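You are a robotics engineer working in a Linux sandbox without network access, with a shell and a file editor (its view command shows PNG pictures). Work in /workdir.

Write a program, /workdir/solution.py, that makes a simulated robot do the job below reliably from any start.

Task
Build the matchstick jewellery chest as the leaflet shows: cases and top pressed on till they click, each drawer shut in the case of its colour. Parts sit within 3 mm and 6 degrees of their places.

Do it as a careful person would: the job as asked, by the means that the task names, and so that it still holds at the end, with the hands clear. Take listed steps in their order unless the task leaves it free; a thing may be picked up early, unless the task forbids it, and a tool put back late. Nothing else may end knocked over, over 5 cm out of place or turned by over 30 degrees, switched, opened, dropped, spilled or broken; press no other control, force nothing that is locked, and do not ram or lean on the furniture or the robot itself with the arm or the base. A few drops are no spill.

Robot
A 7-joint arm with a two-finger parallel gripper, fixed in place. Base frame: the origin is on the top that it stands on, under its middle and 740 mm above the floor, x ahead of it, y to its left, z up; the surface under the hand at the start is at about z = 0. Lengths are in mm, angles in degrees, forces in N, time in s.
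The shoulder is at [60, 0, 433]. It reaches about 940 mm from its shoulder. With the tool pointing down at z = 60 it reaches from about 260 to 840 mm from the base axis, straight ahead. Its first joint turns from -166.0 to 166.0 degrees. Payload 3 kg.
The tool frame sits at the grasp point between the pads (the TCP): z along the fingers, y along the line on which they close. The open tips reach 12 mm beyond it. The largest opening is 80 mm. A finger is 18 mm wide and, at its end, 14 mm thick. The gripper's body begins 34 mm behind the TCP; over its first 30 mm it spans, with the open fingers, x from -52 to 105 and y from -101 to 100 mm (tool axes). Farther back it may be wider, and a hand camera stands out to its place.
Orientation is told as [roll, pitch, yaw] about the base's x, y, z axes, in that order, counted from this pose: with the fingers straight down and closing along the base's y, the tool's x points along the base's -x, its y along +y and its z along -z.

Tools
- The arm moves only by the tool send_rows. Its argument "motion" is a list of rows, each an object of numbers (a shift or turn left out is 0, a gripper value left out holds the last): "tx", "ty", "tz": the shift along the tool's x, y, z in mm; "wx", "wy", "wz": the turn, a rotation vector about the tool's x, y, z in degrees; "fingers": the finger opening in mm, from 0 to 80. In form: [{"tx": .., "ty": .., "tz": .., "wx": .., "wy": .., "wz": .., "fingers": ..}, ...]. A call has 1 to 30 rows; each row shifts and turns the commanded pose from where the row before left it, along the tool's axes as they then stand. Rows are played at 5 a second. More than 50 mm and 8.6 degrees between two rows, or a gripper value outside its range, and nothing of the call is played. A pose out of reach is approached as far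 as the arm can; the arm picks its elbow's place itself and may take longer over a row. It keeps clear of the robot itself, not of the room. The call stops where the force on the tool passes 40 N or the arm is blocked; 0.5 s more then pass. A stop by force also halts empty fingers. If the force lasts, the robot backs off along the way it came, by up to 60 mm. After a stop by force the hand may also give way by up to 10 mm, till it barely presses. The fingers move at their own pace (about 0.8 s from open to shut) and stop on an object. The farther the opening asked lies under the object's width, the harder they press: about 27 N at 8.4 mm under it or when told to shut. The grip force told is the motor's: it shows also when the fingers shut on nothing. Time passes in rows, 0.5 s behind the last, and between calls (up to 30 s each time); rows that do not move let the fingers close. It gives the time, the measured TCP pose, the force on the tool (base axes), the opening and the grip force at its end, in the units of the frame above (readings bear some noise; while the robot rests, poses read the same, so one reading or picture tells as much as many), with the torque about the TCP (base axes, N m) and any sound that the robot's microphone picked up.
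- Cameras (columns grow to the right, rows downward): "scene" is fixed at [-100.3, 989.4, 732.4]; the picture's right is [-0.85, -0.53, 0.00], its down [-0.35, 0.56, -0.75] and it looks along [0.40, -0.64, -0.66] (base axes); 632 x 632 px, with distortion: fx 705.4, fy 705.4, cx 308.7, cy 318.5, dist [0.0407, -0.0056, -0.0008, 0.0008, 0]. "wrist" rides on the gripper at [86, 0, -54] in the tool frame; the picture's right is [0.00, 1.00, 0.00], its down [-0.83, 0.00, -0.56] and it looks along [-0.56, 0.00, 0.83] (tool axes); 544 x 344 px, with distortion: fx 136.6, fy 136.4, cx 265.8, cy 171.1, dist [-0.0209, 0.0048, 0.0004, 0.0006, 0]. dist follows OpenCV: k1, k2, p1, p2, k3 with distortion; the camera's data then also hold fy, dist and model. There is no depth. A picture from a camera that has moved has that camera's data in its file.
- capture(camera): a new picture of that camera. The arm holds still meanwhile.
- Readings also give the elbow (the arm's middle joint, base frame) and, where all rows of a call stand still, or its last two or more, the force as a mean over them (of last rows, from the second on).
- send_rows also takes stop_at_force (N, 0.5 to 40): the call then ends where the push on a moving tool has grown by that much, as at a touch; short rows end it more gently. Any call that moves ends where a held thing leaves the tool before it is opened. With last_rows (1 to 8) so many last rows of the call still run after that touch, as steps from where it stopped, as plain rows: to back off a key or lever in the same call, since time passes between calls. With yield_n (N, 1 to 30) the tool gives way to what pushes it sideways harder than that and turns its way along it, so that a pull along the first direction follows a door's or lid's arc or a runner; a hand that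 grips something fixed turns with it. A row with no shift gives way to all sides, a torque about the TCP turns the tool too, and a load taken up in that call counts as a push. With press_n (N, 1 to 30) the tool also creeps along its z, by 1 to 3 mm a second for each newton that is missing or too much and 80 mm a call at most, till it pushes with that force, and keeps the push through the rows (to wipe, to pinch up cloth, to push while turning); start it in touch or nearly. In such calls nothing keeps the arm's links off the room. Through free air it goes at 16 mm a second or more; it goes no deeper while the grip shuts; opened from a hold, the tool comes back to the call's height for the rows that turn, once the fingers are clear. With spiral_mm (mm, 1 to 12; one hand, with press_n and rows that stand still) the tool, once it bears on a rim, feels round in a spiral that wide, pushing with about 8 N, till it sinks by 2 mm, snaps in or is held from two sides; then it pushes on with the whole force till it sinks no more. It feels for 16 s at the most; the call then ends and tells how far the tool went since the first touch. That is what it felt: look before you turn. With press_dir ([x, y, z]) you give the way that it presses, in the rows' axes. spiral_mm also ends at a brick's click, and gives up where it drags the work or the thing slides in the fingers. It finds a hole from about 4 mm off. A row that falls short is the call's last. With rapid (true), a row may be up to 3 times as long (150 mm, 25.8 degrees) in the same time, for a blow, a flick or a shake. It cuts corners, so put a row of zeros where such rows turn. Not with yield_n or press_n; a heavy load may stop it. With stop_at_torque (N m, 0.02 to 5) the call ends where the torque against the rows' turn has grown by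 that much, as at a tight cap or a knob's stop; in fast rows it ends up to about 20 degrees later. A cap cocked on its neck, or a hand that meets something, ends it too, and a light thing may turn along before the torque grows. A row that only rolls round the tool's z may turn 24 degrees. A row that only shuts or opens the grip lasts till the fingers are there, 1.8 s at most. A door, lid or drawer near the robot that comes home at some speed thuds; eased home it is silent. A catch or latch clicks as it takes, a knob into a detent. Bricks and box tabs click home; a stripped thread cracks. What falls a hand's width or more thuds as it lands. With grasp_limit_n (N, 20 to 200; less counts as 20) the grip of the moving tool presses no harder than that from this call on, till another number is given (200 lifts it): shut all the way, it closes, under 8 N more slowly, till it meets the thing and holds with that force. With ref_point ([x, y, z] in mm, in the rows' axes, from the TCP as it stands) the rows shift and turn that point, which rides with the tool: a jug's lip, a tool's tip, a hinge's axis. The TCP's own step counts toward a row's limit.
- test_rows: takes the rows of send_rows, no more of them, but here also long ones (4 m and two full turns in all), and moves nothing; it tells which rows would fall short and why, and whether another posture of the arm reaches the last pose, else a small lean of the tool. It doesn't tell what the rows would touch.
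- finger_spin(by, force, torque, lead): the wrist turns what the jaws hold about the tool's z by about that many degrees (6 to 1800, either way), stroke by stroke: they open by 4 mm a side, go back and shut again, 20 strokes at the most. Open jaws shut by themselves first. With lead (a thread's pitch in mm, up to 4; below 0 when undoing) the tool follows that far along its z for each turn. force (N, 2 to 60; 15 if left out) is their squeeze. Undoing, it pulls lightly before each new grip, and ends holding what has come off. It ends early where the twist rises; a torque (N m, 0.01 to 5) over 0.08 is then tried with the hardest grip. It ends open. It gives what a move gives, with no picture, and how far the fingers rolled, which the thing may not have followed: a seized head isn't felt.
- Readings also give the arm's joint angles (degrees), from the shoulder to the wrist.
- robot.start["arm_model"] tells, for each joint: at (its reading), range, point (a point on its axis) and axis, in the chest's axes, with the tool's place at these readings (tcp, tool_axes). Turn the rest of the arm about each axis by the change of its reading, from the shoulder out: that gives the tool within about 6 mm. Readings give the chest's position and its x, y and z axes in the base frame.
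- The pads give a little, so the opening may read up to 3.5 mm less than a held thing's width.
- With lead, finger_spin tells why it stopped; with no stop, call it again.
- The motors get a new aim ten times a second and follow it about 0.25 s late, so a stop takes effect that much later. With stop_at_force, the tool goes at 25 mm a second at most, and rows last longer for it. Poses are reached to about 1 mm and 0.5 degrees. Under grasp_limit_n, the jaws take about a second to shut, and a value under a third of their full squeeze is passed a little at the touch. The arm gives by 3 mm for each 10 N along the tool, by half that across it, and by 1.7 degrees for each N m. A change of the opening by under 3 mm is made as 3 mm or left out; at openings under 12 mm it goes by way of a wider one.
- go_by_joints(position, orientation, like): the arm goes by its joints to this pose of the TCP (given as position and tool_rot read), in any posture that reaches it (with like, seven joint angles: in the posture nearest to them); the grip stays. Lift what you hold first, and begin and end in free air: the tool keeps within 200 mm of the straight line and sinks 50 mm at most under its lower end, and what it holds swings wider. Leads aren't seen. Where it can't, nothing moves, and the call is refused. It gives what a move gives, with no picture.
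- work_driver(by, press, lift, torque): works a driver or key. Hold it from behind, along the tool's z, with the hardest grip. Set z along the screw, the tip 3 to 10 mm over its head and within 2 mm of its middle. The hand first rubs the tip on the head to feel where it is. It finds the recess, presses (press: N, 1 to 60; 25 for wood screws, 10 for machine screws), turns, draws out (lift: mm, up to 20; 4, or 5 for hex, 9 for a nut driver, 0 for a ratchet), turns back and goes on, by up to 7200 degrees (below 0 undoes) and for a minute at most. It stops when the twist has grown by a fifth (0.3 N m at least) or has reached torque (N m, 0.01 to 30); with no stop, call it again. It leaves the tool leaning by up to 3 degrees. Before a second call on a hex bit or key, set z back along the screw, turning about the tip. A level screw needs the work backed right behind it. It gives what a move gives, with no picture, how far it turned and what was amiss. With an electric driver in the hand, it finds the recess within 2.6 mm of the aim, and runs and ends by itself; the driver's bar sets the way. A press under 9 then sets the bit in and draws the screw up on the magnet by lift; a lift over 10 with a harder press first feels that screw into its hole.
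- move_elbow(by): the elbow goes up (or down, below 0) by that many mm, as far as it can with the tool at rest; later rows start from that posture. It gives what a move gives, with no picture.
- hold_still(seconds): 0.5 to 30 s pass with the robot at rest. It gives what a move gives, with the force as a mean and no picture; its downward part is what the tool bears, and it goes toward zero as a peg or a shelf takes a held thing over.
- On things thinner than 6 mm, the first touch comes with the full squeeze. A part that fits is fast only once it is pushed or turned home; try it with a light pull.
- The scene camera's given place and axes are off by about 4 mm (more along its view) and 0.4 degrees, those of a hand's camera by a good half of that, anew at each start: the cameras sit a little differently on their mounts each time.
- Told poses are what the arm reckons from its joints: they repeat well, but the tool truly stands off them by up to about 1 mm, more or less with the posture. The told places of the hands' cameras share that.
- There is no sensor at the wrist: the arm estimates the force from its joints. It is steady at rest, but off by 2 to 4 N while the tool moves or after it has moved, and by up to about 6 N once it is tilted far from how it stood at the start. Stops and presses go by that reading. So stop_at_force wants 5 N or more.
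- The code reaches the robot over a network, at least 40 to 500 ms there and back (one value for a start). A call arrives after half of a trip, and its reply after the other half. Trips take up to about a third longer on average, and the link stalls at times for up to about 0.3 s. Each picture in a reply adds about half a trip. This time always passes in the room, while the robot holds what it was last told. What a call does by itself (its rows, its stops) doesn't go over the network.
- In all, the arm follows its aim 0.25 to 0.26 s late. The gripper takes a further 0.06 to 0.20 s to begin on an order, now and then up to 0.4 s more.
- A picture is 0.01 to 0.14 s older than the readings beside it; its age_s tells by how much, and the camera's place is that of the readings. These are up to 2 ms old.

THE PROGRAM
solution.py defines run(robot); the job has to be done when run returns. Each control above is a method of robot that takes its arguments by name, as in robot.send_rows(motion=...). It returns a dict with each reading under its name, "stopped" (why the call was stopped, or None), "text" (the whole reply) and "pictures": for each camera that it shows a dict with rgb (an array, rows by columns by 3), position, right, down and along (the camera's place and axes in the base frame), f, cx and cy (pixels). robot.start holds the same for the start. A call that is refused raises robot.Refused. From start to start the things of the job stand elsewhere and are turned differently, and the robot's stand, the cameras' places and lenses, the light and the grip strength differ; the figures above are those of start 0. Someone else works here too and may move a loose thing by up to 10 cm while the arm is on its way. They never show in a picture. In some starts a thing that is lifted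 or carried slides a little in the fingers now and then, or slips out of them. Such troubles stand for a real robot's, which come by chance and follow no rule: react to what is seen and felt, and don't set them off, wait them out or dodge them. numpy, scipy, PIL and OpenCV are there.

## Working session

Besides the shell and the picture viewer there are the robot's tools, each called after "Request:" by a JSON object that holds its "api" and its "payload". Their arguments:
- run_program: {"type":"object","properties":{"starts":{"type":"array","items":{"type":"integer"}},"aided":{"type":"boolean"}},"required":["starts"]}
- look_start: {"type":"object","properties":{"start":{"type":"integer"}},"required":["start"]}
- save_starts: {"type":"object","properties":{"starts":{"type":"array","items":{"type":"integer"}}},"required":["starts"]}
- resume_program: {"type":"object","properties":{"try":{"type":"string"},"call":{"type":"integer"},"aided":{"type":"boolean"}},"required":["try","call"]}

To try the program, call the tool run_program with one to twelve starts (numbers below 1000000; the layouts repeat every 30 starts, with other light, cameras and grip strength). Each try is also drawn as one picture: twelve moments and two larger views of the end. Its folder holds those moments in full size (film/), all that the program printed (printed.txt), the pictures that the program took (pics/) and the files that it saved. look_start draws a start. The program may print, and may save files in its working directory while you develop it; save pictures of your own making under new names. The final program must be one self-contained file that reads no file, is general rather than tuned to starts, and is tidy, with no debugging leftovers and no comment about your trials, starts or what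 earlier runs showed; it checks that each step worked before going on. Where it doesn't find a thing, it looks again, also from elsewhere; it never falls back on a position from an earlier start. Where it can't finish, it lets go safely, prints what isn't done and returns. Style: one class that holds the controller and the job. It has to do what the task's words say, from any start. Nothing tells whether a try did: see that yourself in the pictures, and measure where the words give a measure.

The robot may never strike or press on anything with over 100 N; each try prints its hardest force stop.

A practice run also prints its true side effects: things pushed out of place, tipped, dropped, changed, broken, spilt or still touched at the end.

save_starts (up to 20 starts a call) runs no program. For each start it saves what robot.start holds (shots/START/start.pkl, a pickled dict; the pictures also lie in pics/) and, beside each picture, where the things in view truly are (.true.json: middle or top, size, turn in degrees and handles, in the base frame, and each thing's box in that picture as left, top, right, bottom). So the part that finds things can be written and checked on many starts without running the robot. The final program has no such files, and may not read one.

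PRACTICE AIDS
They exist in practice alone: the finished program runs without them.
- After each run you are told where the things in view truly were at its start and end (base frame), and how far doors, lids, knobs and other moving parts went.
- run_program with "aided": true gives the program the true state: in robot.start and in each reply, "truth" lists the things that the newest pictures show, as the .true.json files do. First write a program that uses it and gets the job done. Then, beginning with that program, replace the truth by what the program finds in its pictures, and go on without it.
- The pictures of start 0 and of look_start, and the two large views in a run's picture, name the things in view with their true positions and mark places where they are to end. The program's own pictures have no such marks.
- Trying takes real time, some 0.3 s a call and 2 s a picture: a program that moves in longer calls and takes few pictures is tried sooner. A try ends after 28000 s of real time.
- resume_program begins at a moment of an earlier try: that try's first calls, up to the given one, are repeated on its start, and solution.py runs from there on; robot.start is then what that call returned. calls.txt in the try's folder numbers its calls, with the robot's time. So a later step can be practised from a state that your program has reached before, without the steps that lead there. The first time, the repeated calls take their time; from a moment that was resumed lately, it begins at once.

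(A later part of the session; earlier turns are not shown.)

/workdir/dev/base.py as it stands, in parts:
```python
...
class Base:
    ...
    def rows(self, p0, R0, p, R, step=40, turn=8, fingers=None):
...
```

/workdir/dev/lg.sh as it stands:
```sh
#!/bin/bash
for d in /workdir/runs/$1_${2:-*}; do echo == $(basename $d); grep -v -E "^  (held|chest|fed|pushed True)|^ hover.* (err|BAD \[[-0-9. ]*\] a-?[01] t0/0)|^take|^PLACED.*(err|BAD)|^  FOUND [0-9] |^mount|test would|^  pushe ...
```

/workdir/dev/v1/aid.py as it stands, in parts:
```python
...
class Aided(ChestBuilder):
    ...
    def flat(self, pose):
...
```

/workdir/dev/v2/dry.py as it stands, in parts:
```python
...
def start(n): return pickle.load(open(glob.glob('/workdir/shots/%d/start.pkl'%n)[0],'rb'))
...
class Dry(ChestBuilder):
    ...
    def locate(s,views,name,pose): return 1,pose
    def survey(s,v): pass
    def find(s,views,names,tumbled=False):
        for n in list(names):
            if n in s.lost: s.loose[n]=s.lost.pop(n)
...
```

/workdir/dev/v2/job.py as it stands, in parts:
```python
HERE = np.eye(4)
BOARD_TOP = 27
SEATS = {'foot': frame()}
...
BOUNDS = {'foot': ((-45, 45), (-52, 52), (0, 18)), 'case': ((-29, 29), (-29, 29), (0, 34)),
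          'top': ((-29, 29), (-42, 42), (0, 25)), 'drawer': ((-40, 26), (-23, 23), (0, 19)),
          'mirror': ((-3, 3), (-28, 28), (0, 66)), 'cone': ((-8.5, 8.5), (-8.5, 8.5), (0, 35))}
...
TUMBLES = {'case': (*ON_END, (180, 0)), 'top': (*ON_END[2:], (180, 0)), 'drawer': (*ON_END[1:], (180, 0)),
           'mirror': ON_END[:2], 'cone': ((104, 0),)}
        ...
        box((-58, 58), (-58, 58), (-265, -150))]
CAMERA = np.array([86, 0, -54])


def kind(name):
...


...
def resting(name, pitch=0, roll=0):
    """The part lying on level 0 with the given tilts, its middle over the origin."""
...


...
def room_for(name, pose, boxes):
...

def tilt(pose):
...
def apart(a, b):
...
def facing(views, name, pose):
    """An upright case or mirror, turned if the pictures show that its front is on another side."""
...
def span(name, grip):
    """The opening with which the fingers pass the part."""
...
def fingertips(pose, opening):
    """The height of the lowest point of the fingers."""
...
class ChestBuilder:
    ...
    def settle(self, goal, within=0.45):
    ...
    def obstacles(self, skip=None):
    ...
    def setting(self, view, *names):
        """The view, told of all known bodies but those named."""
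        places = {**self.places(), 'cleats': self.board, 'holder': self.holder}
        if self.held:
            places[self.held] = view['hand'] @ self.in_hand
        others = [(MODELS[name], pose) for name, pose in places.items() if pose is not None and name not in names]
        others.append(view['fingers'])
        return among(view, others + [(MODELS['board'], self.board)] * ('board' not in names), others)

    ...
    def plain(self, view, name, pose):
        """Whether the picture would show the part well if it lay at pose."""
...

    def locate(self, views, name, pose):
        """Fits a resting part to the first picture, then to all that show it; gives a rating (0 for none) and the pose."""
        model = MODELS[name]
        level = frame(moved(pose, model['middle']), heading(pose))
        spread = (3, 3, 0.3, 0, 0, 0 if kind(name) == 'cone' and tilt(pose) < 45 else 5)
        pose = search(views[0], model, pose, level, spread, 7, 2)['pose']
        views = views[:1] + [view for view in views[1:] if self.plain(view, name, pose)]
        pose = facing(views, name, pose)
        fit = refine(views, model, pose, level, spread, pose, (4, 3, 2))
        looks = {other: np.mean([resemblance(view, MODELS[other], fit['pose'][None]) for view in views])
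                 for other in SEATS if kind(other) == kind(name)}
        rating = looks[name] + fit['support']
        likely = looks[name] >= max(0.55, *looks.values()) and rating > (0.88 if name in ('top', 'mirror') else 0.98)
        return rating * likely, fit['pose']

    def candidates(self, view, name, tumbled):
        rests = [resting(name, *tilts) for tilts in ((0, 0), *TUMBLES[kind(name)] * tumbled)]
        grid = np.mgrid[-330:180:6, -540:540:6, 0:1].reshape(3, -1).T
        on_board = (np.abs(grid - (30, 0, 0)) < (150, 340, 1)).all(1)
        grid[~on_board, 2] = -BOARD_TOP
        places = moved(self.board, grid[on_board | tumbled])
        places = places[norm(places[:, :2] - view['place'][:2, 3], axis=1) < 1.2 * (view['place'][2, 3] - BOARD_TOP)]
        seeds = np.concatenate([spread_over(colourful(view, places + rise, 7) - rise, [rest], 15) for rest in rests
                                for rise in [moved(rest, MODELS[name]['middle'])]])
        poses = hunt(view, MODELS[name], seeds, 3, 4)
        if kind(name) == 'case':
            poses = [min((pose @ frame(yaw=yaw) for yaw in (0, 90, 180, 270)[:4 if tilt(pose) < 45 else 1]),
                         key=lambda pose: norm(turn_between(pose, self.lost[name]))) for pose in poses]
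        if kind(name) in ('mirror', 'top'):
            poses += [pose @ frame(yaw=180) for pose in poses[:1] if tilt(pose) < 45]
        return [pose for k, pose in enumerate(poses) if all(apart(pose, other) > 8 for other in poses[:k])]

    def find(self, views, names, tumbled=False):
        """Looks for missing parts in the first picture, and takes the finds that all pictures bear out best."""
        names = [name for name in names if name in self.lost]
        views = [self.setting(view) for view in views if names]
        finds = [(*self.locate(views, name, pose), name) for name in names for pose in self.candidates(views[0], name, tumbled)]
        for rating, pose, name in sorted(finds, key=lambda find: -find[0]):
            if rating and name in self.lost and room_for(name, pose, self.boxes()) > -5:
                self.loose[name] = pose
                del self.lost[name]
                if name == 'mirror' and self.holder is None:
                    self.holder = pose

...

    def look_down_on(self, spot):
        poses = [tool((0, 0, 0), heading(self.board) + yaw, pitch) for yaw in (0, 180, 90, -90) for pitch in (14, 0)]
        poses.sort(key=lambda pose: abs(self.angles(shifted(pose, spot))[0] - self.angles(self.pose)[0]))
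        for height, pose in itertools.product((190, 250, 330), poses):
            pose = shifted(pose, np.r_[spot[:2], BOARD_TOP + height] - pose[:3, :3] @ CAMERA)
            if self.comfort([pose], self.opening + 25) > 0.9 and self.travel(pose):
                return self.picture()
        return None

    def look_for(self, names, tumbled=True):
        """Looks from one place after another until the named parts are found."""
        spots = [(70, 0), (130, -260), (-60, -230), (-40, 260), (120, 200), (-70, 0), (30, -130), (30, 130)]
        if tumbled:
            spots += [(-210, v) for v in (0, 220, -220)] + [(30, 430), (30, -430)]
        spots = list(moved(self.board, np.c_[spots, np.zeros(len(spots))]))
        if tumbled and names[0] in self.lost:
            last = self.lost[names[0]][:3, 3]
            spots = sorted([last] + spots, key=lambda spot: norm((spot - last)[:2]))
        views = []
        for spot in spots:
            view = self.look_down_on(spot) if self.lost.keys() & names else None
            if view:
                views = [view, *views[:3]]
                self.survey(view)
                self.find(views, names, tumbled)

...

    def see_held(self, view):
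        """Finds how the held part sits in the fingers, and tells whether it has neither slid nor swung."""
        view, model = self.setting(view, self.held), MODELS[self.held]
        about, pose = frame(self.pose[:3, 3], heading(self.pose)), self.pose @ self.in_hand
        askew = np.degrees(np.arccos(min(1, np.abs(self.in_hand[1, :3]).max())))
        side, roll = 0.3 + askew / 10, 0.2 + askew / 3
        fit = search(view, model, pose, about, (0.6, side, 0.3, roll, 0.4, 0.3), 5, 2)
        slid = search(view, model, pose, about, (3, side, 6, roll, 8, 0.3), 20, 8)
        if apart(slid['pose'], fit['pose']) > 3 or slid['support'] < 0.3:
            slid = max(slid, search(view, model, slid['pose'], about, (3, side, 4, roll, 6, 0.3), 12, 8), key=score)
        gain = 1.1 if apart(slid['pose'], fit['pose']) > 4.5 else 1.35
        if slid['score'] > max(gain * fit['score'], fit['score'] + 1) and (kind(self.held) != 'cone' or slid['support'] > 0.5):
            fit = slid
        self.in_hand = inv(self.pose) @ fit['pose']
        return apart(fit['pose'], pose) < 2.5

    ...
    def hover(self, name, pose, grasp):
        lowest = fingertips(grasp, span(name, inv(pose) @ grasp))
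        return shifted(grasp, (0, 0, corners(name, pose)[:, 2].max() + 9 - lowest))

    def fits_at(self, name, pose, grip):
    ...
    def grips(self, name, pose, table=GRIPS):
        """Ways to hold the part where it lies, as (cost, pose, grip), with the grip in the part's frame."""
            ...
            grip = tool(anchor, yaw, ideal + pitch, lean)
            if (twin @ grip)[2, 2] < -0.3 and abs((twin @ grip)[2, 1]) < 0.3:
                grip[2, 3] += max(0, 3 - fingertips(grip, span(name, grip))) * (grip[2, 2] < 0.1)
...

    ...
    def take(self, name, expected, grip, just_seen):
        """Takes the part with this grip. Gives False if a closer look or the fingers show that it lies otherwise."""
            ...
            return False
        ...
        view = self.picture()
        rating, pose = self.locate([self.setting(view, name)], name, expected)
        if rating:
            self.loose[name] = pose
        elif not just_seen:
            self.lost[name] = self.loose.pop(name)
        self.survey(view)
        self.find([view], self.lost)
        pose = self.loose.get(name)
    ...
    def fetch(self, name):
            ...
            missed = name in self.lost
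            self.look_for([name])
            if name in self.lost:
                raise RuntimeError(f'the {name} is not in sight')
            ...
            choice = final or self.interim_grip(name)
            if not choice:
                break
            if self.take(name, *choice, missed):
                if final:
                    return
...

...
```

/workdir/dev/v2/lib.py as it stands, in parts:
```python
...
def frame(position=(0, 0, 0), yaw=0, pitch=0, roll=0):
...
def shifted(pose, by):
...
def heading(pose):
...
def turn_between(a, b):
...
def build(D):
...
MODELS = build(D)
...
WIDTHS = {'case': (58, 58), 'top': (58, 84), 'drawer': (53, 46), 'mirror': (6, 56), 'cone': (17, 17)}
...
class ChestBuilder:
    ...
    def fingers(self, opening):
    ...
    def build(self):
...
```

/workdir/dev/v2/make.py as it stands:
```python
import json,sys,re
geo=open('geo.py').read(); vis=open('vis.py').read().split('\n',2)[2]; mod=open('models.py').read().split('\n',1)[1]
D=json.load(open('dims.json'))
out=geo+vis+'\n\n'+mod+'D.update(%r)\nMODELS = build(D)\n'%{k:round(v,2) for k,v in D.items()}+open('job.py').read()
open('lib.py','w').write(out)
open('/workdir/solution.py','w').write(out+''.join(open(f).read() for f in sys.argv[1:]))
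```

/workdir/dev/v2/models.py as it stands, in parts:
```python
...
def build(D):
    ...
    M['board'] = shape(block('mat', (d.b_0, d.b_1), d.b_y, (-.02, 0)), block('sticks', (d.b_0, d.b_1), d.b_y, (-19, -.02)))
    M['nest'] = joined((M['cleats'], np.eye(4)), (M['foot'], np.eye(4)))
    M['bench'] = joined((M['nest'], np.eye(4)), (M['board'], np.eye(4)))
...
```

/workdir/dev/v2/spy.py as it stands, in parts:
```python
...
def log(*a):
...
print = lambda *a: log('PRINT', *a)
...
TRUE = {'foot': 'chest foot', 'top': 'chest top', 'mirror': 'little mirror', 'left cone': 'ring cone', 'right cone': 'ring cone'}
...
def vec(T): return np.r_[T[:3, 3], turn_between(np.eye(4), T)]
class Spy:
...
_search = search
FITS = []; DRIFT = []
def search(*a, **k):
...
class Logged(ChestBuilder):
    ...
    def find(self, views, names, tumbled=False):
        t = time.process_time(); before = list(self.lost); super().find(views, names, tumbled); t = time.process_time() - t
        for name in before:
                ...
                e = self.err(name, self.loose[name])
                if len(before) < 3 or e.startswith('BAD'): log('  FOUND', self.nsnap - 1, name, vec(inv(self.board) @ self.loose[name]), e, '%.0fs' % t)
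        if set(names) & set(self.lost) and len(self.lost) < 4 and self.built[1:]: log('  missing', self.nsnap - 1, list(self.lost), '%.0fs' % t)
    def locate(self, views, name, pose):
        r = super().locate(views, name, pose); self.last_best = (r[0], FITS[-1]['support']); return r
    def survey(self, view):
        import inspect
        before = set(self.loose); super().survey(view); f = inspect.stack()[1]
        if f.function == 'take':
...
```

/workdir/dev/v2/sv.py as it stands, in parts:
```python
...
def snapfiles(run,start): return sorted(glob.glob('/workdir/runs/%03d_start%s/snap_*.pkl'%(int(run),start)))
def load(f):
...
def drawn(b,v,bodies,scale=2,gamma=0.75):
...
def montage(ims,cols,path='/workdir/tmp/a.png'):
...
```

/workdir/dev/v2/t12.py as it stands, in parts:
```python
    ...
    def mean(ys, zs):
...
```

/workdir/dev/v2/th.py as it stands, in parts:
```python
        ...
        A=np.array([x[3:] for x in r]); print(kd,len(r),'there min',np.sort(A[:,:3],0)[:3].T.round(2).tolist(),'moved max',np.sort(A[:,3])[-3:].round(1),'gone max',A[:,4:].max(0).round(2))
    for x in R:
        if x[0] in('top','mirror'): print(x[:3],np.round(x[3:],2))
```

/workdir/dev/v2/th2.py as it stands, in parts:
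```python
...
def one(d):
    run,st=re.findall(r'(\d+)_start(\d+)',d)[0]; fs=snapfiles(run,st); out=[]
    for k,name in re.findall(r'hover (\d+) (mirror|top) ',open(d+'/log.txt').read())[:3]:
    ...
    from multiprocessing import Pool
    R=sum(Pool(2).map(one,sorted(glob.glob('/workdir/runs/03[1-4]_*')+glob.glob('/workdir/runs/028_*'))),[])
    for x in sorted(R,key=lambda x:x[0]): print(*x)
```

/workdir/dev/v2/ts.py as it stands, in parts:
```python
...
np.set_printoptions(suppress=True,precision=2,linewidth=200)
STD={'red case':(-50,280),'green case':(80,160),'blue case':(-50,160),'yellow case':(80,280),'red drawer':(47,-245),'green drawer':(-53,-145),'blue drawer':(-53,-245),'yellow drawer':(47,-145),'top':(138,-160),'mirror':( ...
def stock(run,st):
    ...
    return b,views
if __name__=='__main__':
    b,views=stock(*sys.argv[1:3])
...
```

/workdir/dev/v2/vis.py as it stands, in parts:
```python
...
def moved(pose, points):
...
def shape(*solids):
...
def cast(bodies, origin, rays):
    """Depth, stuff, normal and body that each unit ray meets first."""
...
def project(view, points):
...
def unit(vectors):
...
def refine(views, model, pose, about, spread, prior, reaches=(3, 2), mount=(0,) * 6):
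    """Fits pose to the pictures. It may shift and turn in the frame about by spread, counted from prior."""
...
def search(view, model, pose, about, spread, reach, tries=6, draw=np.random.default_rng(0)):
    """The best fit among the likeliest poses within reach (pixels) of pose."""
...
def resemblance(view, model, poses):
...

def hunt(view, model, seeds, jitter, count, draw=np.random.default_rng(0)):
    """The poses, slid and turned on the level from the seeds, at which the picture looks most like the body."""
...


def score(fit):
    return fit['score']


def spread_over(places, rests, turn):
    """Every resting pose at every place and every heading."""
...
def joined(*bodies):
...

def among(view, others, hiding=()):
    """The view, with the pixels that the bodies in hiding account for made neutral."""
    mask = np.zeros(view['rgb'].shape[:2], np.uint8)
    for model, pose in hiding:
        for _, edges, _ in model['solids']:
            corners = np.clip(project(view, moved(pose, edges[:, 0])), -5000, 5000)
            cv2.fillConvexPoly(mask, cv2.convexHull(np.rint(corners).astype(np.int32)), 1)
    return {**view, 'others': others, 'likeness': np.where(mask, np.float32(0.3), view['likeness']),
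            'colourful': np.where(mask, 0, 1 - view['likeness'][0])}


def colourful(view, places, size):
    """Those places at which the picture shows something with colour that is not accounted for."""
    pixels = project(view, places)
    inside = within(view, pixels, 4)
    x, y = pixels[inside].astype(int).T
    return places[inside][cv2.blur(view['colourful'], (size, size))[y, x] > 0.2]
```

View /workdir/tmp/a.png

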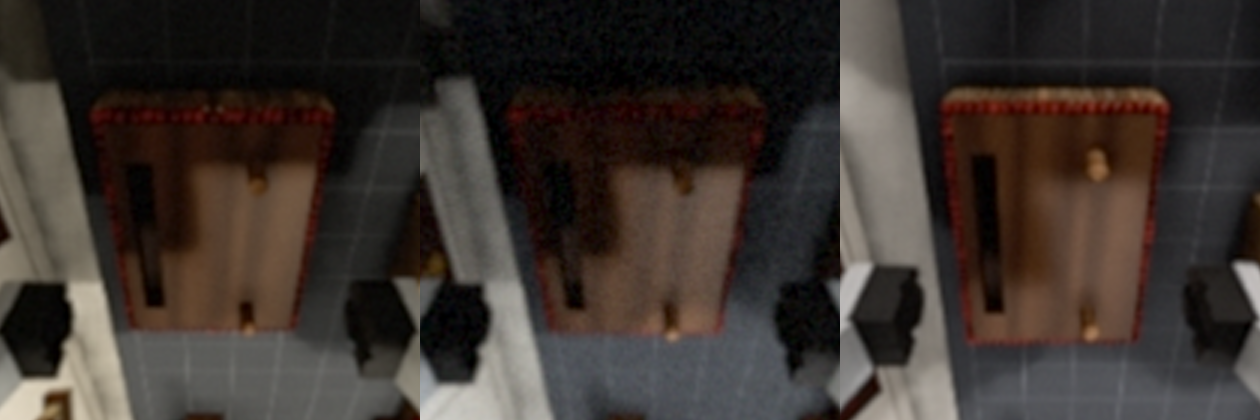

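```bash
cd /workdir/dev/v2 && export OMP_NUM_THREADS=1 && cp job.py job_034.py && cp vis.py vis_034.py && cat > ts2.py <<'EOF'
"""all candidates of the stock-taking views, with features, labelled by the standard layout"""
import sys,glob,re,time
from ts import *
STAND=joined((MODELS['mirror'],HERE),(MODELS['holder'],HERE))
def one(d):
    run,st=re.findall(r'(\d+)_start(\d+)',d)[0]; out=[]
    try: b,raw=stock(run,st)
    except Exception as e: return []
    true={n:b.board@frame((*p,0)) for n,p in STD.items()}
    for name in ('top','mirror','left cone'):
        b.loose={n:p for n,p in true.items() if list(SEATS).index(n)<list(SEATS).index(name) and name!='top'}; b.holder=true['mirror'] if name=='left cone' else None
        views=[b.setting(v) for v in raw]
        for k in range(len(views)):
            vs=views[k:]+views[:k]
            for pose in b.candidates(vs[0],name,False):
                for model in [MODELS[name]]+[STAND]*(name=='mirror'):
                    level=frame(moved(pose,model['middle']),heading(pose)); spread=(3,3,.3,0,0,0 if kind(name)=='cone' else 5)
                    p=search(vs[0],model,pose,level,spread,7,2)['pose']; ws=vs[:1]+[v for v in vs[1:] if b.plain(v,name,p)]
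                    p=facing(ws,name,p); f=refine(ws,model,p,level,spread,p,(4,3,2))
                    looks=[resemblance(v,model,f['pose'][None])[0] for v in ws]
                    e=min(norm((f['pose']-true[n])[:3,3]) for n in true if kind(n)==kind(name))
                    out.append((name,model is STAND,run,st,k,e,norm(turn_between(f['pose'],true[name])),np.mean(looks),f['support'],len(ws),room_for(name,f['pose'],b.obstacles()[2:]),(inv(b.board)@f['pose'])[:2,3]))
    return out
if __name__=='__main__':
    from multiprocessing import Pool
    R=sum(Pool(2).map(one,sorted(glob.glob('/workdir/runs/03[14]_*')+glob.glob('/workdir/runs/028_*'))),[])
    pickle.dump(R,open('/workdir/tmp/ts2.pkl','wb'))
EOF
time python ts2.py; cat > ts3.py <<'EOF'
import pickle,numpy as np,collections
np.set_printoptions(suppress=True,precision=2,linewidth=200)
R=pickle.load(open('/workdir/tmp/ts2.pkl','rb'))
for name,stand in (('top',0),('mirror',0),('mirror',1),('left cone',0)):
    r=[x for x in R if x[0]==name and x[1]==stand]; best=collections.defaultdict(float)
    for x in r:
        if x[5]<4 and (x[6]<8 or name=='left cone'): k=(x[2],x[3],name=='left cone' and x[11][1]<-280); best[k]=max(best[k],x[7]+x[8])
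    print(name,stand,'true best',len(best),np.sort(list(best.values()))[:12])
    for x in sorted([x for x in r if (x[5]>=4 or x[6]>8 and name!='left cone') and x[10]>-5],key=lambda x:-x[7]-x[8])[:7]: print('   false',x[2:5],np.array(x[5:11]),x[11].round())
EOF
python ts3.py
```

```text
top 0 true best 23 [0.98 0.99 1.03 1.05 1.1  1.11 1.13 1.15 1.17 1.18 1.18 1.19]
   false ('031', '15', 1) [  0.66 179.95   0.71   0.43   3.    40.53] [ 138. -160.]
   false ('031', '15', 2) [  0.65 179.93   0.71   0.43   3.    40.52] [ 138. -160.]
   false ('031', '15', 1) [  0.63 179.93   0.71   0.42   3.    40.5 ] [ 138. -160.]
   false ('034', '208', 1) [  0.29 179.98   0.72   0.38   3.    40.41] [ 138. -160.]
   false ('034', '208', 2) [  0.26 179.98   0.72   0.38   3.    40.38] [ 138. -160.]
   false ('031', '1', 2) [  0.27 179.88   0.72   0.37   3.    40.32] [ 138. -160.]
   false ('031', '1', 1) [  0.29 179.87   0.72   0.37   3.    40.34] [ 138. -160.]
mirror 0 true best 23 [0.93 0.97 1.03 1.04 1.04 1.06 1.07 1.1  1.11 1.11 1.11 1.11]
   false ('034', '208', 2) [ 5.72  0.37  0.64  0.38  3.   57.78] [142.  -6.]
   false ('028', '9', 1) [ 5.37  0.83  0.59  0.34  3.   57.61] [142.  -5.]
   false ('034', '205', 3) [ 5.3   0.22  0.62  0.3   3.   57.89] [142.  -5.]
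   false ('034', '208', 5) [ 4.08  8.92  0.64  0.25  5.   57.97] [138.   0.]
   false ('034', '206', 2) [ 6.49  0.43  0.61  0.27  3.   57.61] [142.   6.]
   false ('031', '2', 2) [ 6.51  0.15  0.58  0.3   3.   57.51] [142.   6.]
   false ('031', '7', 2) [ 6.15  0.23  0.6   0.28  3.   57.79] [142.   6.]
mirror 1 true best 23 [1.05 1.1  1.11 1.12 1.15 1.17 1.19 1.19 1.21 1.23 1.24 1.24]
   false ('034', '208', 2) [ 5.68  0.12  0.72  0.38  3.   57.61] [142.  -6.]
   false ('034', '205', 3) [ 5.13  0.2   0.71  0.29  3.   57.6 ] [142.  -5.]
   false ('034', '210', 1) [ 5.78  0.18  0.66  0.3   3.   57.77] [142.  -6.]
   false ('034', '208', 5) [ 2.74 11.75  0.69  0.25  5.   55.7 ] [139.  -0.]
   false ('034', '208', 5) [ 2.57 11.36  0.69  0.24  5.   55.69] [139.  -0.]
   false ('028', '1', 2) [ 9.76  0.29  0.68  0.25  3.   56.9 ] [143.  10.]
   false ('034', '208', 3) [15.89  0.41  0.64  0.25  4.   57.89] [142.  16.]
left cone 0 true best 25 [1.1  1.17 1.21 1.24 1.31 1.37 1.37 1.38 1.39 1.4  1.42 1.43]
   false ('034', '210', 2) [369.39  84.34   0.62   0.11   2.    16.47] [187. 116.]
   false ('034', '210', 2) [369.53  43.82   0.61   0.12   2.    14.15] [187. 116.]
   false ('034', '202', 0) [571.2    3.63   0.55   0.16   1.    -2.53] [ 56. 315.]
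   false ('034', '210', 2) [369.35   5.66   0.6    0.11   2.    16.51] [187. 116.]
   false ('034', '209', 2) [391.24 177.61   0.62   0.08   3.    16.52] [187. 138.]
   false ('034', '210', 2) [372.39  90.22   0.61   0.08   2.    15.31] [189. 119.]
   false ('028', '2', 2) [186.34   4.05   0.48   0.21   2.    -2.7 ] [ -21. -152.]
real	2m35.338s
user	4m54.528s
sys	0m1.794s
```

```bash
cd /workdir/dev/v2 && export OMP_NUM_THREADS=1 && python - <<'EOF'
import re
v=open('vis.py').read()
old=v[v.index('def hunt('):v.index('def score(fit)')]
new='''def hunt(view, model, seeds, jitter, count, sway=0, settle=np.asarray, draw=np.random.default_rng(0)):
    """The poses, slid, turned and swayed a little from the seeds, at which the picture looks most like the body."""
    if not len(seeds):
        return []
    scores = resemblance(view, model, seeds)
    best = []
    while len(best) < 3 * count and scores.max() > 0:
        best.append(seeds[scores.argmax()])
        scores[(norm(seeds[:, :3, 3] - best[-1][:3, 3], axis=1) < 4 * jitter)
               & ((seeds[:, :3, :3] * best[-1][:3, :3]).sum((1, 2)) > 2.6)] = 0
    best = np.array(best)
    for share in np.repeat((1, 0.6, 0.3), 3 if sway else 1):
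        changes = draw.normal(0, share, (60, 5)) * (jitter, jitter, sway, sway, 6)
        changes[0] = 0
        trials = np.repeat(best[:, None], 60, 1)
        trials[..., :3, :3] = Rotation.from_rotvec(changes[:, 2:], degrees=True).as_matrix() @ trials[..., :3, :3]
        trials[..., :2, 3] += changes[:, :2]
        trials = settle(trials.reshape(-1, 4, 4))
        scores = resemblance(view, model, trials).reshape(len(best), 60)
        best = trials.reshape(-1, 60, 4, 4)[np.arange(len(best)), scores.argmax(1)]
    scores = scores.max(1)
    return [best[k] for k in np.argsort(-scores)[:count] if scores[k] > 0.45]


'''
v=v.replace(old,new)
old=v[v.index('def among('):v.index('def colourful(')]
new='''def among(view, others, hiding=()):
    """The view, with the pixels that the bodies in hiding account for made neutral."""
    mask = np.zeros(view['rgb'].shape[:2], np.uint8)
    for model, pose in hiding:
        for _, edges, _ in model['solids']:
            corners = np.clip(project(view, moved(pose, edges[:, 0])), -5000, 5000)
            cv2.fillConvexPoly(mask, cv2.convexHull(np.rint(corners).astype(np.int32)), 1)
    return {**view, 'others': others, 'likeness': np.where(mask, np.float32(0.3), view['likeness']),
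            'overlap': np.r_[np.where(mask, np.float32(0.6), view['likeness'][:1]), view['likeness'][1:]],
            'colourful': np.where(mask, 0, 1 - view['likeness'][0])}


def overlapping(view):
    """The view for a body that may lie in front of the known ones."""
    return {**view, 'likeness': view['overlap']}


def dropper(bodies, model, middle):
    """A function that lowers poses of the model near middle till they touch the bodies or level 0."""
    cells = np.mgrid[-300:301:3, -300:301:3, 0:1].reshape(3, -1).T + np.r_[middle[:2], 0]
    origin = np.r_[middle[:2], 1e5]
    rays = unit(cells - origin)
    ground = np.maximum(origin[2] + cast(bodies, origin, rays)[0] * rays[:, 2], 0).reshape(201, 201)
    hull = np.concatenate([model['edges'][:, 0] + share * np.diff(model['edges'], axis=1)[:, 0] for share in (0, 0.25, 0.5, 0.75)])
    hull = hull[np.unique(np.rint((hull - model['middle']) / 9), axis=0, return_index=True)[1]]

    def drop(poses):
        x, y, z = np.moveaxis(poses[:, :3].astype(np.float32) @ np.c_[hull, np.ones(len(hull))].T.astype(np.float32), 1, 0)
        i, j = (np.clip((values - centre) / 3 + 100.5, 0, 200).astype(np.int16) for values, centre in zip((x, y), middle))
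        poses[:, 2, 3] += (ground[i, j] - z).max(1)
        return poses

    return drop


'''
v=v.replace(old,new)
open('vis.py','w').write(v)
m=open('models.py').read()
m=m.replace("    M['nest'] =","    M['stand'] = joined((M['mirror'], np.eye(4)), (M['holder'], np.eye(4)))\n    M['nest'] =")
open('models.py','w').write(m)

j=open('job.py').read()
old=j[j.index('    def locate(self'):j.index('    def look_down_on(')]
new='''    def askew(self, name, pose):
        """Whether the part touches something on which it may be propped up."""
        return room_for(name, pose, self.obstacles(name)[2:]) < 3

    def model(self, name, pose):
        """How the part looks at pose: the mirror comes standing in a holder."""
        in_holder = self.holder is None or norm((pose - self.holder)[:3, 3]) < 8
        return MODELS['stand' if name == 'mirror' and tilt(pose) < 10 and in_holder else name]

    def shows(self, view, name, pose):
        """Whether the part is to be seen at pose."""
        view = self.setting(view, name)
        return resemblance(overlapping(view) if self.askew(name, pose) else view, self.model(name, pose), pose[None])[0] > 0.49

    def locate(self, views, name, pose):
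        """Fits a resting part to the first picture, then to all that show it; gives a rating (0 for none) and the pose."""
        model, askew = self.model(name, pose), self.askew(name, pose)
        level = frame(moved(pose, model['middle']), heading(pose))
        spread = (3, 3, 3, 5, 5, 5) if askew else (3, 3, 0.3, 0, 0, 0 if kind(name) == 'cone' and tilt(pose) < 45 else 5)
        pose = search(views[0], model, pose, level, spread, 7, 4 if askew else 2)['pose']
        views = views[:1] + [view for view in views[1:] if self.plain(view, name, pose)]
        views = [overlapping(view) for view in views] if askew else views
        pose = facing(views, name, pose)
        fit = refine(views, model, pose, level, spread, pose, (4, 3, 2))
        looks = {other: np.mean([resemblance(view, self.model(other, pose), fit['pose'][None]) for view in views])
                 for other in SEATS if kind(other) == kind(name)}
        return (looks[name] + fit['support']) * (looks[name] >= max(0.55, *looks.values())), fit['pose']

    def places_in(self, view, off_board):
        """A grid of places on the board, and on the table round it, that the picture shows from above."""
        grid = np.mgrid[-330:180:6, -540:540:6, 0:1].reshape(3, -1).T
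        on_board = (np.abs(grid - (30, 0, 0)) < (150, 340, 1)).all(1)
        grid[~on_board, 2] = -BOARD_TOP
        places = moved(self.board, grid[on_board | off_board])
        return places[norm(places[:, :2] - view['place'][:2, 3], axis=1) < 1.2 * (view['place'][2, 3] - BOARD_TOP)]

    def lying(self, view, name, tumbled):
        """Poses in which the part seems to lie flat."""
        rests = [resting(name, *tilts) for tilts in ((0, 0), *TUMBLES[kind(name)] * tumbled)]
        places = self.places_in(view, tumbled)
        seeds = np.concatenate([spread_over(colourful(view, places + rise, 7) - rise, [rest], 15) for rest in rests
                                for rise in [moved(rest, MODELS[name]['middle'])]])
        return hunt(view, MODELS[name], seeds, 3, 4)

    def perched(self, view, name):
        """Poses in which the part seems to lie on other things or against them."""
        model, places, draw = MODELS[name], self.places_in(view, True), self.random
        places = np.r_[colourful(view, places + (0, 0, 15), 15), places[norm((places - self.foot[:3, 3])[:, :2], axis=1) < 75]]
        if not len(places):
            return []
        seeds = spread_over(np.zeros((1, 3)), [resting(name, *tilts) for tilts in ((0, 0), (0, 0), *TUMBLES[kind(name)])], 5)
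        seeds = seeds[draw.integers(len(seeds), size=150000)]
        seeds[:, :3, :3] = Rotation.from_rotvec(draw.normal(0, 18, (len(seeds), 3)), degrees=True).as_matrix() @ seeds[:, :3, :3]
        seeds[:, :3, 3] = draw.choice(places, len(seeds)) - seeds[:, :3, :3] @ model['middle']
        drop = dropper([body for body in view['others'] if body is not view['fingers']], model, view['place'][:3, 3])
        return hunt(overlapping(view), model, drop(seeds), 3, 12, 6, drop)

    def candidates(self, view, name, scope):
        poses = self.perched(view, name) if scope == PERCHED else self.lying(view, name, scope == TUMBLED)
        if kind(name) == 'case':
            poses = [min((pose @ frame(yaw=yaw) for yaw in (0, 90, 180, 270)[:4 if tilt(pose) < 45 else 1]),
                         key=lambda pose: norm(turn_between(pose, self.lost[name]))) for pose in poses]
        if kind(name) in ('mirror', 'top'):
            poses += [pose @ frame(yaw=180) for pose in poses if tilt(pose) < 45]
        return [pose for k, pose in enumerate(poses) if all(apart(pose, other) > 8 for other in poses[:k])]

    def find(self, views, names, scope=UPRIGHT, least=0.95):
        """Looks for missing parts in the first picture, and takes the finds that all pictures bear out best."""
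        names = [name for name in names if name in self.lost]
        known = [self.setting(view) for view in views if names]
        finds = [(*self.locate(known, name, pose), name) for name in names for pose in self.candidates(known[0], name, scope)]
        for rating, pose, name in sorted(finds, key=lambda find: -find[0]):
            if (rating > least and name in self.lost and room_for(name, pose, self.obstacles(name)) > -9
                    and self.shows(views[0], name, pose)):
                self.loose[name] = pose
                del self.lost[name]
                if name == 'mirror' and self.holder is None:
                    self.holder = pose

    def survey(self, view):
        """Checks that the loose parts which the picture shows still lie where they did."""
        for name, pose in list(self.loose.items()):
            if self.plain(self.setting(view, name), name, pose) and not self.shows(view, name, pose):
                self.lost[name] = self.loose.pop(name)

'''
j=j.replace(old,new)
j=j.replace("CAMERA = np.array([86, 0, -54])\n","CAMERA = np.array([86, 0, -54])\nUPRIGHT, TUMBLED, PERCHED = range(3)\n")
j=j.replace("'cleats': self.board, 'holder': self.holder}","'cleats': self.board, 'holder': self.holder if 'mirror' in self.built else None}")
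open('job.py','w').write(j)
EOF
python make.py spy.py; cat > tp.py <<'EOF'
"""tp.py RUN START ks NAME: perched candidates on snaps"""
import sys,time
from sv import *
np.set_printoptions(suppress=True,precision=1,linewidth=200)
fs=snapfiles(*sys.argv[1:3]); name=sys.argv[4]; L=[load(fs[k]) for k in eval(sys.argv[3])]; ims=[]
for i,(b,v,s) in enumerate(L):
    t=time.time(); views=[b.setting(x[1]) for x in L[i:]+L[:i]]; c=b.candidates(views[0],name,PERCHED); t1=time.time()-t
    R=sorted([b.locate(views,name,p) for p in c],key=lambda r:-r[0])
    tr=[(x['centre'],x['yaw'],x['tilt']) for x in s['truth'] if name.split()[0] in x['name'] and (kind(name)=='drawer')==('little drawer' in x['name'])]
    print(i,'%.1fs %.1fs'%(t1,time.time()-t),tr[:1],[('%.2f'%r,moved(p,np.array(BOUNDS[kind(name)]).mean(1)),round(heading(p)),round(tilt(p))) for r,p in R[:3]])
    if R:
        im=drawn(b,v,[(name,R[0][1],(0,255,255))],3); x,y=np.clip(project(v,R[0][1][None,:3,3])[0].astype(int),(60,60),(484,284)); ims.append(im[3*y-180:3*y+180,3*x-180:3*x+180])
montage(ims,4)
EOF
ls /workdir/runs/034_start208 | grep snap | sed -n '14,30p' | tr '\n' ' '
```

```text
snap_013_wrist_take.pkl snap_014_wrist_look_down_on.pkl snap_015_wrist_look_down_on.pkl snap_016_wrist_look_down_on.pkl snap_017_wrist_look_down_on.pkl snap_018_wrist_look_down_on.pkl snap_019_wrist_look_down_on.pkl snap_020_wrist_look_down_on.pkl snap_021_wrist_look_down_on.pkl snap_022_wrist_look_down_on.pkl snap_023_wrist_look_down_on.pkl snap_024_wrist_look_down_on.pkl snap_025_wrist_look_down_on.pkl snap_026_wrist_look_down_on.pkl snap_027_wrist_look_down_on.pkl snap_028_wrist_look_down_on.pkl snap_029_wrist_look_down_on.pkl 
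```

```bash
cd /workdir/dev/v2 && export OMP_NUM_THREADS=1 && python tp.py 34 208 "[14,15,16,17]" "red case"
```

```text
0 2.5s 4.0s [([286.0, 543.0, 53.0], -92.0, 20)] [('1.34', array([286.8, 543.2,  53.2]), -2, 19), ('1.10', array([286.3, 541.3,  47.5]), 173, 159), ('1.08', array([288.1, 540. ,  47.8]), 179, 173)]
1 1.2s 3.8s [([286.0, 543.0, 53.0], -92.0, 20)] [('1.33', array([286.9, 543.2,  53.1]), -2, 19), ('0.94', array([278.2, 542.8,  54.8]), -179, 20), ('0.83', array([295.4, 530.9,  74. ]), 160, 98)]
2 1.3s 2.8s [([286.0, 543.0, 53.0], -92.0, 20)] [('1.35', array([286.8, 543.2,  53.2]), -2, 19), ('1.34', array([286.8, 543.2,  53.2]), -2, 19), ('1.17', array([285.7, 540.9,  47.6]), 87, 160)]
3 1.3s 3.4s [([286.0, 543.0, 53.0], -92.0, 20)] [('1.35', array([286.9, 543.2,  53.2]), -2, 19), ('1.35', array([286.9, 543.2,  53.2]), -2, 19), ('1.31', array([286.9, 542.8,  53.8]), -2, 20)]
```

```bash
cd /workdir/dev/v2 && export OMP_NUM_THREADS=1 && sed -i 's/^    for x in R:$/    for x in []:/; s/return resemblance(near,model,pose\[None\])\[0\],resemblance(near,model,f\[.pose.\]\[None\])\[0\],f\[.support.\],/r=resemblance(near,model,f["pose"][None])[0]; return r+f["support"],r,f["support"],/' th.py && python th.py
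```

```text
case 24 there min [[1.1, 1.15, 1.18], [0.75, 0.79, 0.79], [0.29, 0.36, 0.36]] moved max [1.9 2.1 5. ] gone max [0.56 0.44 0.23]
top 7 there min [[0.73, 0.75, 1.08], [0.55, 0.58, 0.71], [0.17, 0.17, 0.37]] moved max [1.4 1.4 1.8] gone max [0.51 0.42 0.13]
drawer 38 there min [[0.29, 1.19, 1.19], [0.2, 0.56, 0.62], [0.09, 0.57, 0.59]] moved max [2.  2.1 2.5] gone max [0.56 0.42 0.28]
mirror 5 there min [[0.97, 1.0, 1.03], [0.59, 0.59, 0.6], [0.36, 0.41, 0.43]] moved max [1.1 1.4 2.1] gone max [0.66 0.47 0.25]
cone 12 there min [[1.5, 1.5, 1.54], [0.84, 0.85, 0.88], [0.57, 0.58, 0.62]] moved max [1.2 1.2 7.6] gone max [0.55 0.45 0.11]
```

```bash
cd /workdir/dev/v2 && export OMP_NUM_THREADS=1 && python - <<'EOF'
j=open('job.py').read()
def rep(a,b,n=1):
    global j
    assert j.count(a)==n,(a,j.count(a)); j=j.replace(a,b)
rep("UPRIGHT, TUMBLED, PERCHED = range(3)\n","")
rep('''    def candidates(self, view, name, scope):
        poses = self.perched(view, name) if scope == PERCHED else self.lying(view, name, scope == TUMBLED)
''','''    def candidates(self, view, name, tumbled):
        poses = self.lying(view, name, tumbled) + (self.perched(view, name) if tumbled else [])
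''')
rep("def find(self, views, names, scope=UPRIGHT, least=0.95):","def find(self, views, names, tumbled=False, least=0.95):")
rep("self.candidates(known[0], name, scope)","self.candidates(known[0], name, tumbled)")
rep('''        return (looks[name] + fit['support']) * (looks[name] >= max(0.55, *looks.values())), fit['pose']
''','''        likely = looks[name] >= max(0.55, *looks.values()) and len(views) > askew
        return (looks[name] + fit['support'] - 0.15 * askew) * likely, fit['pose']
''')
old=j[j.index('    def look_for('):j.index('    def see_held(')]
rep(old,'''    def look_for(self, names, tumbled, least=0.95):
        """Looks from one place after another until the named parts are found."""
        spots = [(70, 0), (130, -260), (-60, -230), (-40, 260), (120, 200), (-70, 0), (30, -130), (30, 130)]
        if tumbled:
            spots += [(-210, v) for v in (0, 220, -220)] + [(30, 430), (30, -430)]
        spots = list(moved(self.board, np.c_[spots, np.zeros(len(spots))]))
        if tumbled and names[0] in self.lost:
            last = self.lost[names[0]][:3, 3]
            spots = sorted([last] + spots, key=lambda spot: norm((spot - last)[:2]))
        views = []
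        for spot in spots:
            view = self.look_down_on(spot) if self.lost.keys() & names else None
            if view:
                views = [view, *views[:3]]
                self.survey(view)
                self.find(views, names, tumbled, least)

    def take_stock(self, views):
        """Finds all parts on the board, the mirror and the cones last as bits of the others may look like them."""
        for v in (-220, 220):
            view = self.look_down_on(moved(self.board, np.array([30, v, 0])))
            views = [view] + views if view else views
        parts = list(SEATS)
        for names in (parts[1:-3], parts[-3:-2], parts[-2:]):
            for least, first in itertools.product((1.15, 0.95), range(len(views))):
                self.find(views[first:] + views[:first], names, least=least)
            self.look_for(names, False)

''')
rep('''        lowest = fingertips(grasp, span(name, inv(pose) @ grasp))
        return shifted(grasp, (0, 0, corners(name, pose)[:, 2].max() + 9 - lowest))
''','''        """The pose just over the part from which the fingers slide down along its sides to grasp."""
        grip = inv(pose) @ grasp
        side = pose[:3, np.abs(grip[:2, 1]).argmax()]
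        up = (0, 0, 1) - side * side[2]
        return shifted(grasp, up / up[2] * (corners(name, pose)[:, 2].max() + 9 - fingertips(grasp, span(name, grip))))
''')
rep("abs((twin @ grip)[2, 1]) < 0.3:","abs((twin @ grip)[2, 1]) < 0.7:")
rep('''        rating, pose = self.locate([self.setting(view, name)], name, expected)
        if rating:
            self.loose[name] = pose
        elif not just_seen:
            self.lost[name] = self.loose.pop(name)
        self.survey(view)
''','''        pose = self.locate([self.setting(view, name)], name, expected)[1]
        if self.shows(view, name, pose):
            self.loose[name] = pose
        elif not just_seen:
            self.lost[name] = self.loose.pop(name)
        self.survey(view, name)
''')
rep('''    def survey(self, view):''','''    def survey(self, view, skip=None):''')
rep('''            if self.plain(self.setting(view, name), name, pose) and not''','''            if name != skip and self.plain(self.setting(view, name), name, pose) and not''')
rep('''            self.look_for([name])
            if name in self.lost:''','''            for least in (0.95, 0.8):
                self.look_for([name], True, least)
            if name in self.lost:''')
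rep('''            if not choice:
                break
            if self.take(''','''            if not choice:
                self.lost[name] = self.loose.pop(name)
                break
            if self.take(''')
open('job.py','w').write(j)
s=open('spy.py').read()
s=s.replace("def find(self, views, names, tumbled=False):","def find(self, views, names, tumbled=False, least=0.95):").replace("super().find(views, names, tumbled)","super().find(views, names, tumbled, least)")
s=s.replace("def survey(self, view):","def survey(self, view, skip=None):").replace("super().survey(view)","super().survey(view, skip)")
s=s.replace("r = super().locate(views, name, pose); self.last_best = (r[0], FITS[-1]['support']); return r","r = super().locate(views, name, pose); self.last_best = (r[0], FITS[-1]['support']); RATED.append(r); return r").replace("FITS = []; DRIFT = []","FITS = []; DRIFT = []; RATED = []")
s=s.replace("log('  FOUND', self.nsnap - 1, name, vec(inv(self.board) @ self.loose[name]), e, '%.0fs' % t)","log('  FOUND', self.nsnap - 1, name, vec(inv(self.board) @ self.loose[name]), e, '%.2f' % next(r for r, p in RATED[::-1] if p is self.loose[name]), '%.0fs' % t)")
open('spy.py','w').write(s)
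d=open('dry.py').read()
d=d.replace("def survey(s,v): pass","def survey(s,v,skip=None): pass\n    def shows(s,*a): return True").replace("def find(s,views,names,tumbled=False):","def find(s,views,names,tumbled=False,least=0):")
open('dry.py','w').write(d)
EOF
python make.py spy.py; cat > ts4.py <<'EOF'
"""replay take_stock on all runs"""
import sys,glob,re,time
from ts import *
def one(d):
    run,st=re.findall(r'(\d+)_start(\d+)',d)[0]
    try: b,views=stock(run,st)
    except Exception as e: return ''
    t=time.time(); b.look_down_on=lambda s: None; b.take_stock(views); bad=[]
    for n,p in b.loose.items():
        q=inv(b.board)@p; e=min(norm(q[:2,3]-STD[m]) for m in STD if m==n or kind(m)==kind(n)=='cone')
        if e>2.5 or kind(n)!='cone' and abs(heading(q))>3 or tilt(q)>1: bad.append((n,q[:2,3].round(),round(heading(q))))
    return '%s %s %.0fs lost %s bad %s'%(run,st,time.time()-t,list(b.lost),bad)
if __name__=='__main__':
    from multiprocessing import Pool
    for l in Pool(2).imap(one,sorted(sum((glob.glob('/workdir/runs/%s_*'%r) for r in sys.argv[1:]),[]))): print(l,flush=True)
EOF
python ts4.py 028 031 034
```

```text
028 1 20s lost ['left cone'] bad []
028 10 38s lost ['blue drawer'] bad [('blue case', array([-50., 156.]), 0), ('yellow drawer', array([  49., -146.]), 0)]
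028 11 58s lost ['left cone'] bad []

028 2 25s lost [] bad [('yellow drawer', array([  49., -144.]), 0), ('blue case', array([-50., 163.]), 0)]
028 9 13s lost [] bad []
031 1 12s lost [] bad []
031 11 46s lost ['left cone'] bad []
031 15 13s lost [] bad []
031 2 14s lost ['left cone'] bad []
031 36 15s lost ['left cone'] bad []
031 7 20s lost [] bad []
034 200 15s lost ['right cone'] bad []
034 201 13s lost [] bad [('yellow case', array([ 77., 280.]), -1)]
034 202 17s lost ['blue drawer'] bad []
034 203 20s lost ['blue drawer'] bad []
034 204 15s lost [] bad []
034 205 14s lost [] bad []
034 206 16s lost ['left cone'] bad []
034 207 16s lost ['right cone'] bad []
034 208 13s lost ['red case'] bad []
034 209 20s lost ['right cone'] bad []
034 210 15s lost [] bad []
034 211 26s lost [] bad []
```

```bash
cd /workdir/dev/v2 && cat > exp4.py <<'EOF'

class Dropping(Logged):
    chance = 0.5; dropping = False; kinds = tuple(WIDTHS)
    def bring(self, name, offset):
        self.done = getattr(self, 'done', [])
        self.dice = getattr(self, 'dice', None) or np.random.default_rng(int(self.robot.start['pictures']['scene']['f'] * 1000))
        self.dropping = name not in self.done and kind(name) in self.kinds and self.dice.random() < self.chance
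        self.done.append(name)
        try: return super().bring(name, offset)
        finally: self.dropping = False
    def play(self, rows, **options):
        if not self.dropping: return super().play(rows, **options)
        self.dropping = False; name = self.held
        k = int(self.dice.uniform(0.3, 1) * (len(rows) - 2)); super().play(rows[:max(k - 8, 1)]); k0 = max(k - 8, 1)
        rest = [dict(r) for r in rows[k0:k + 2]] + [{}]; rest[max(0, len(rest) - 4)]['fingers'] = float(min(80, self.opening + 14))
        self.held = None; super().play(rest); self.fingers(0); self.held = name
        log('DROP', name, '%d/%d' % (k, len(rows)), vec(inv(self.board) @ self.pose @ self.in_hand)[:3], '#%d' % self.robot.n)
        self.aim = self.pose
        raise RuntimeError('dropped')
    def look_for(self, names, tumbled, least=0.95):
        was = names[0] in self.lost; n = self.nsnap; super().look_for(names, tumbled, least)
        if was and tumbled:
            ts = [t for t in self.robot.truth if t['name'] == TRUE[names[0]]]
            log('  looked', self.nsnap - n, least, names[0] in self.loose, [(moved(inv(self.board), np.array(t['centre'])).round().tolist(), t['tilt']) for t in ts])
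def run(robot):
    try: Dropping(Spy(robot)).build(); log('END cpu %.0f' % time.process_time())
    except Exception: log(traceback.format_exc())
EOF
python make.py spy.py exp4.py; cat ../lg.sh >/dev/null
```

```text
(no output)
```

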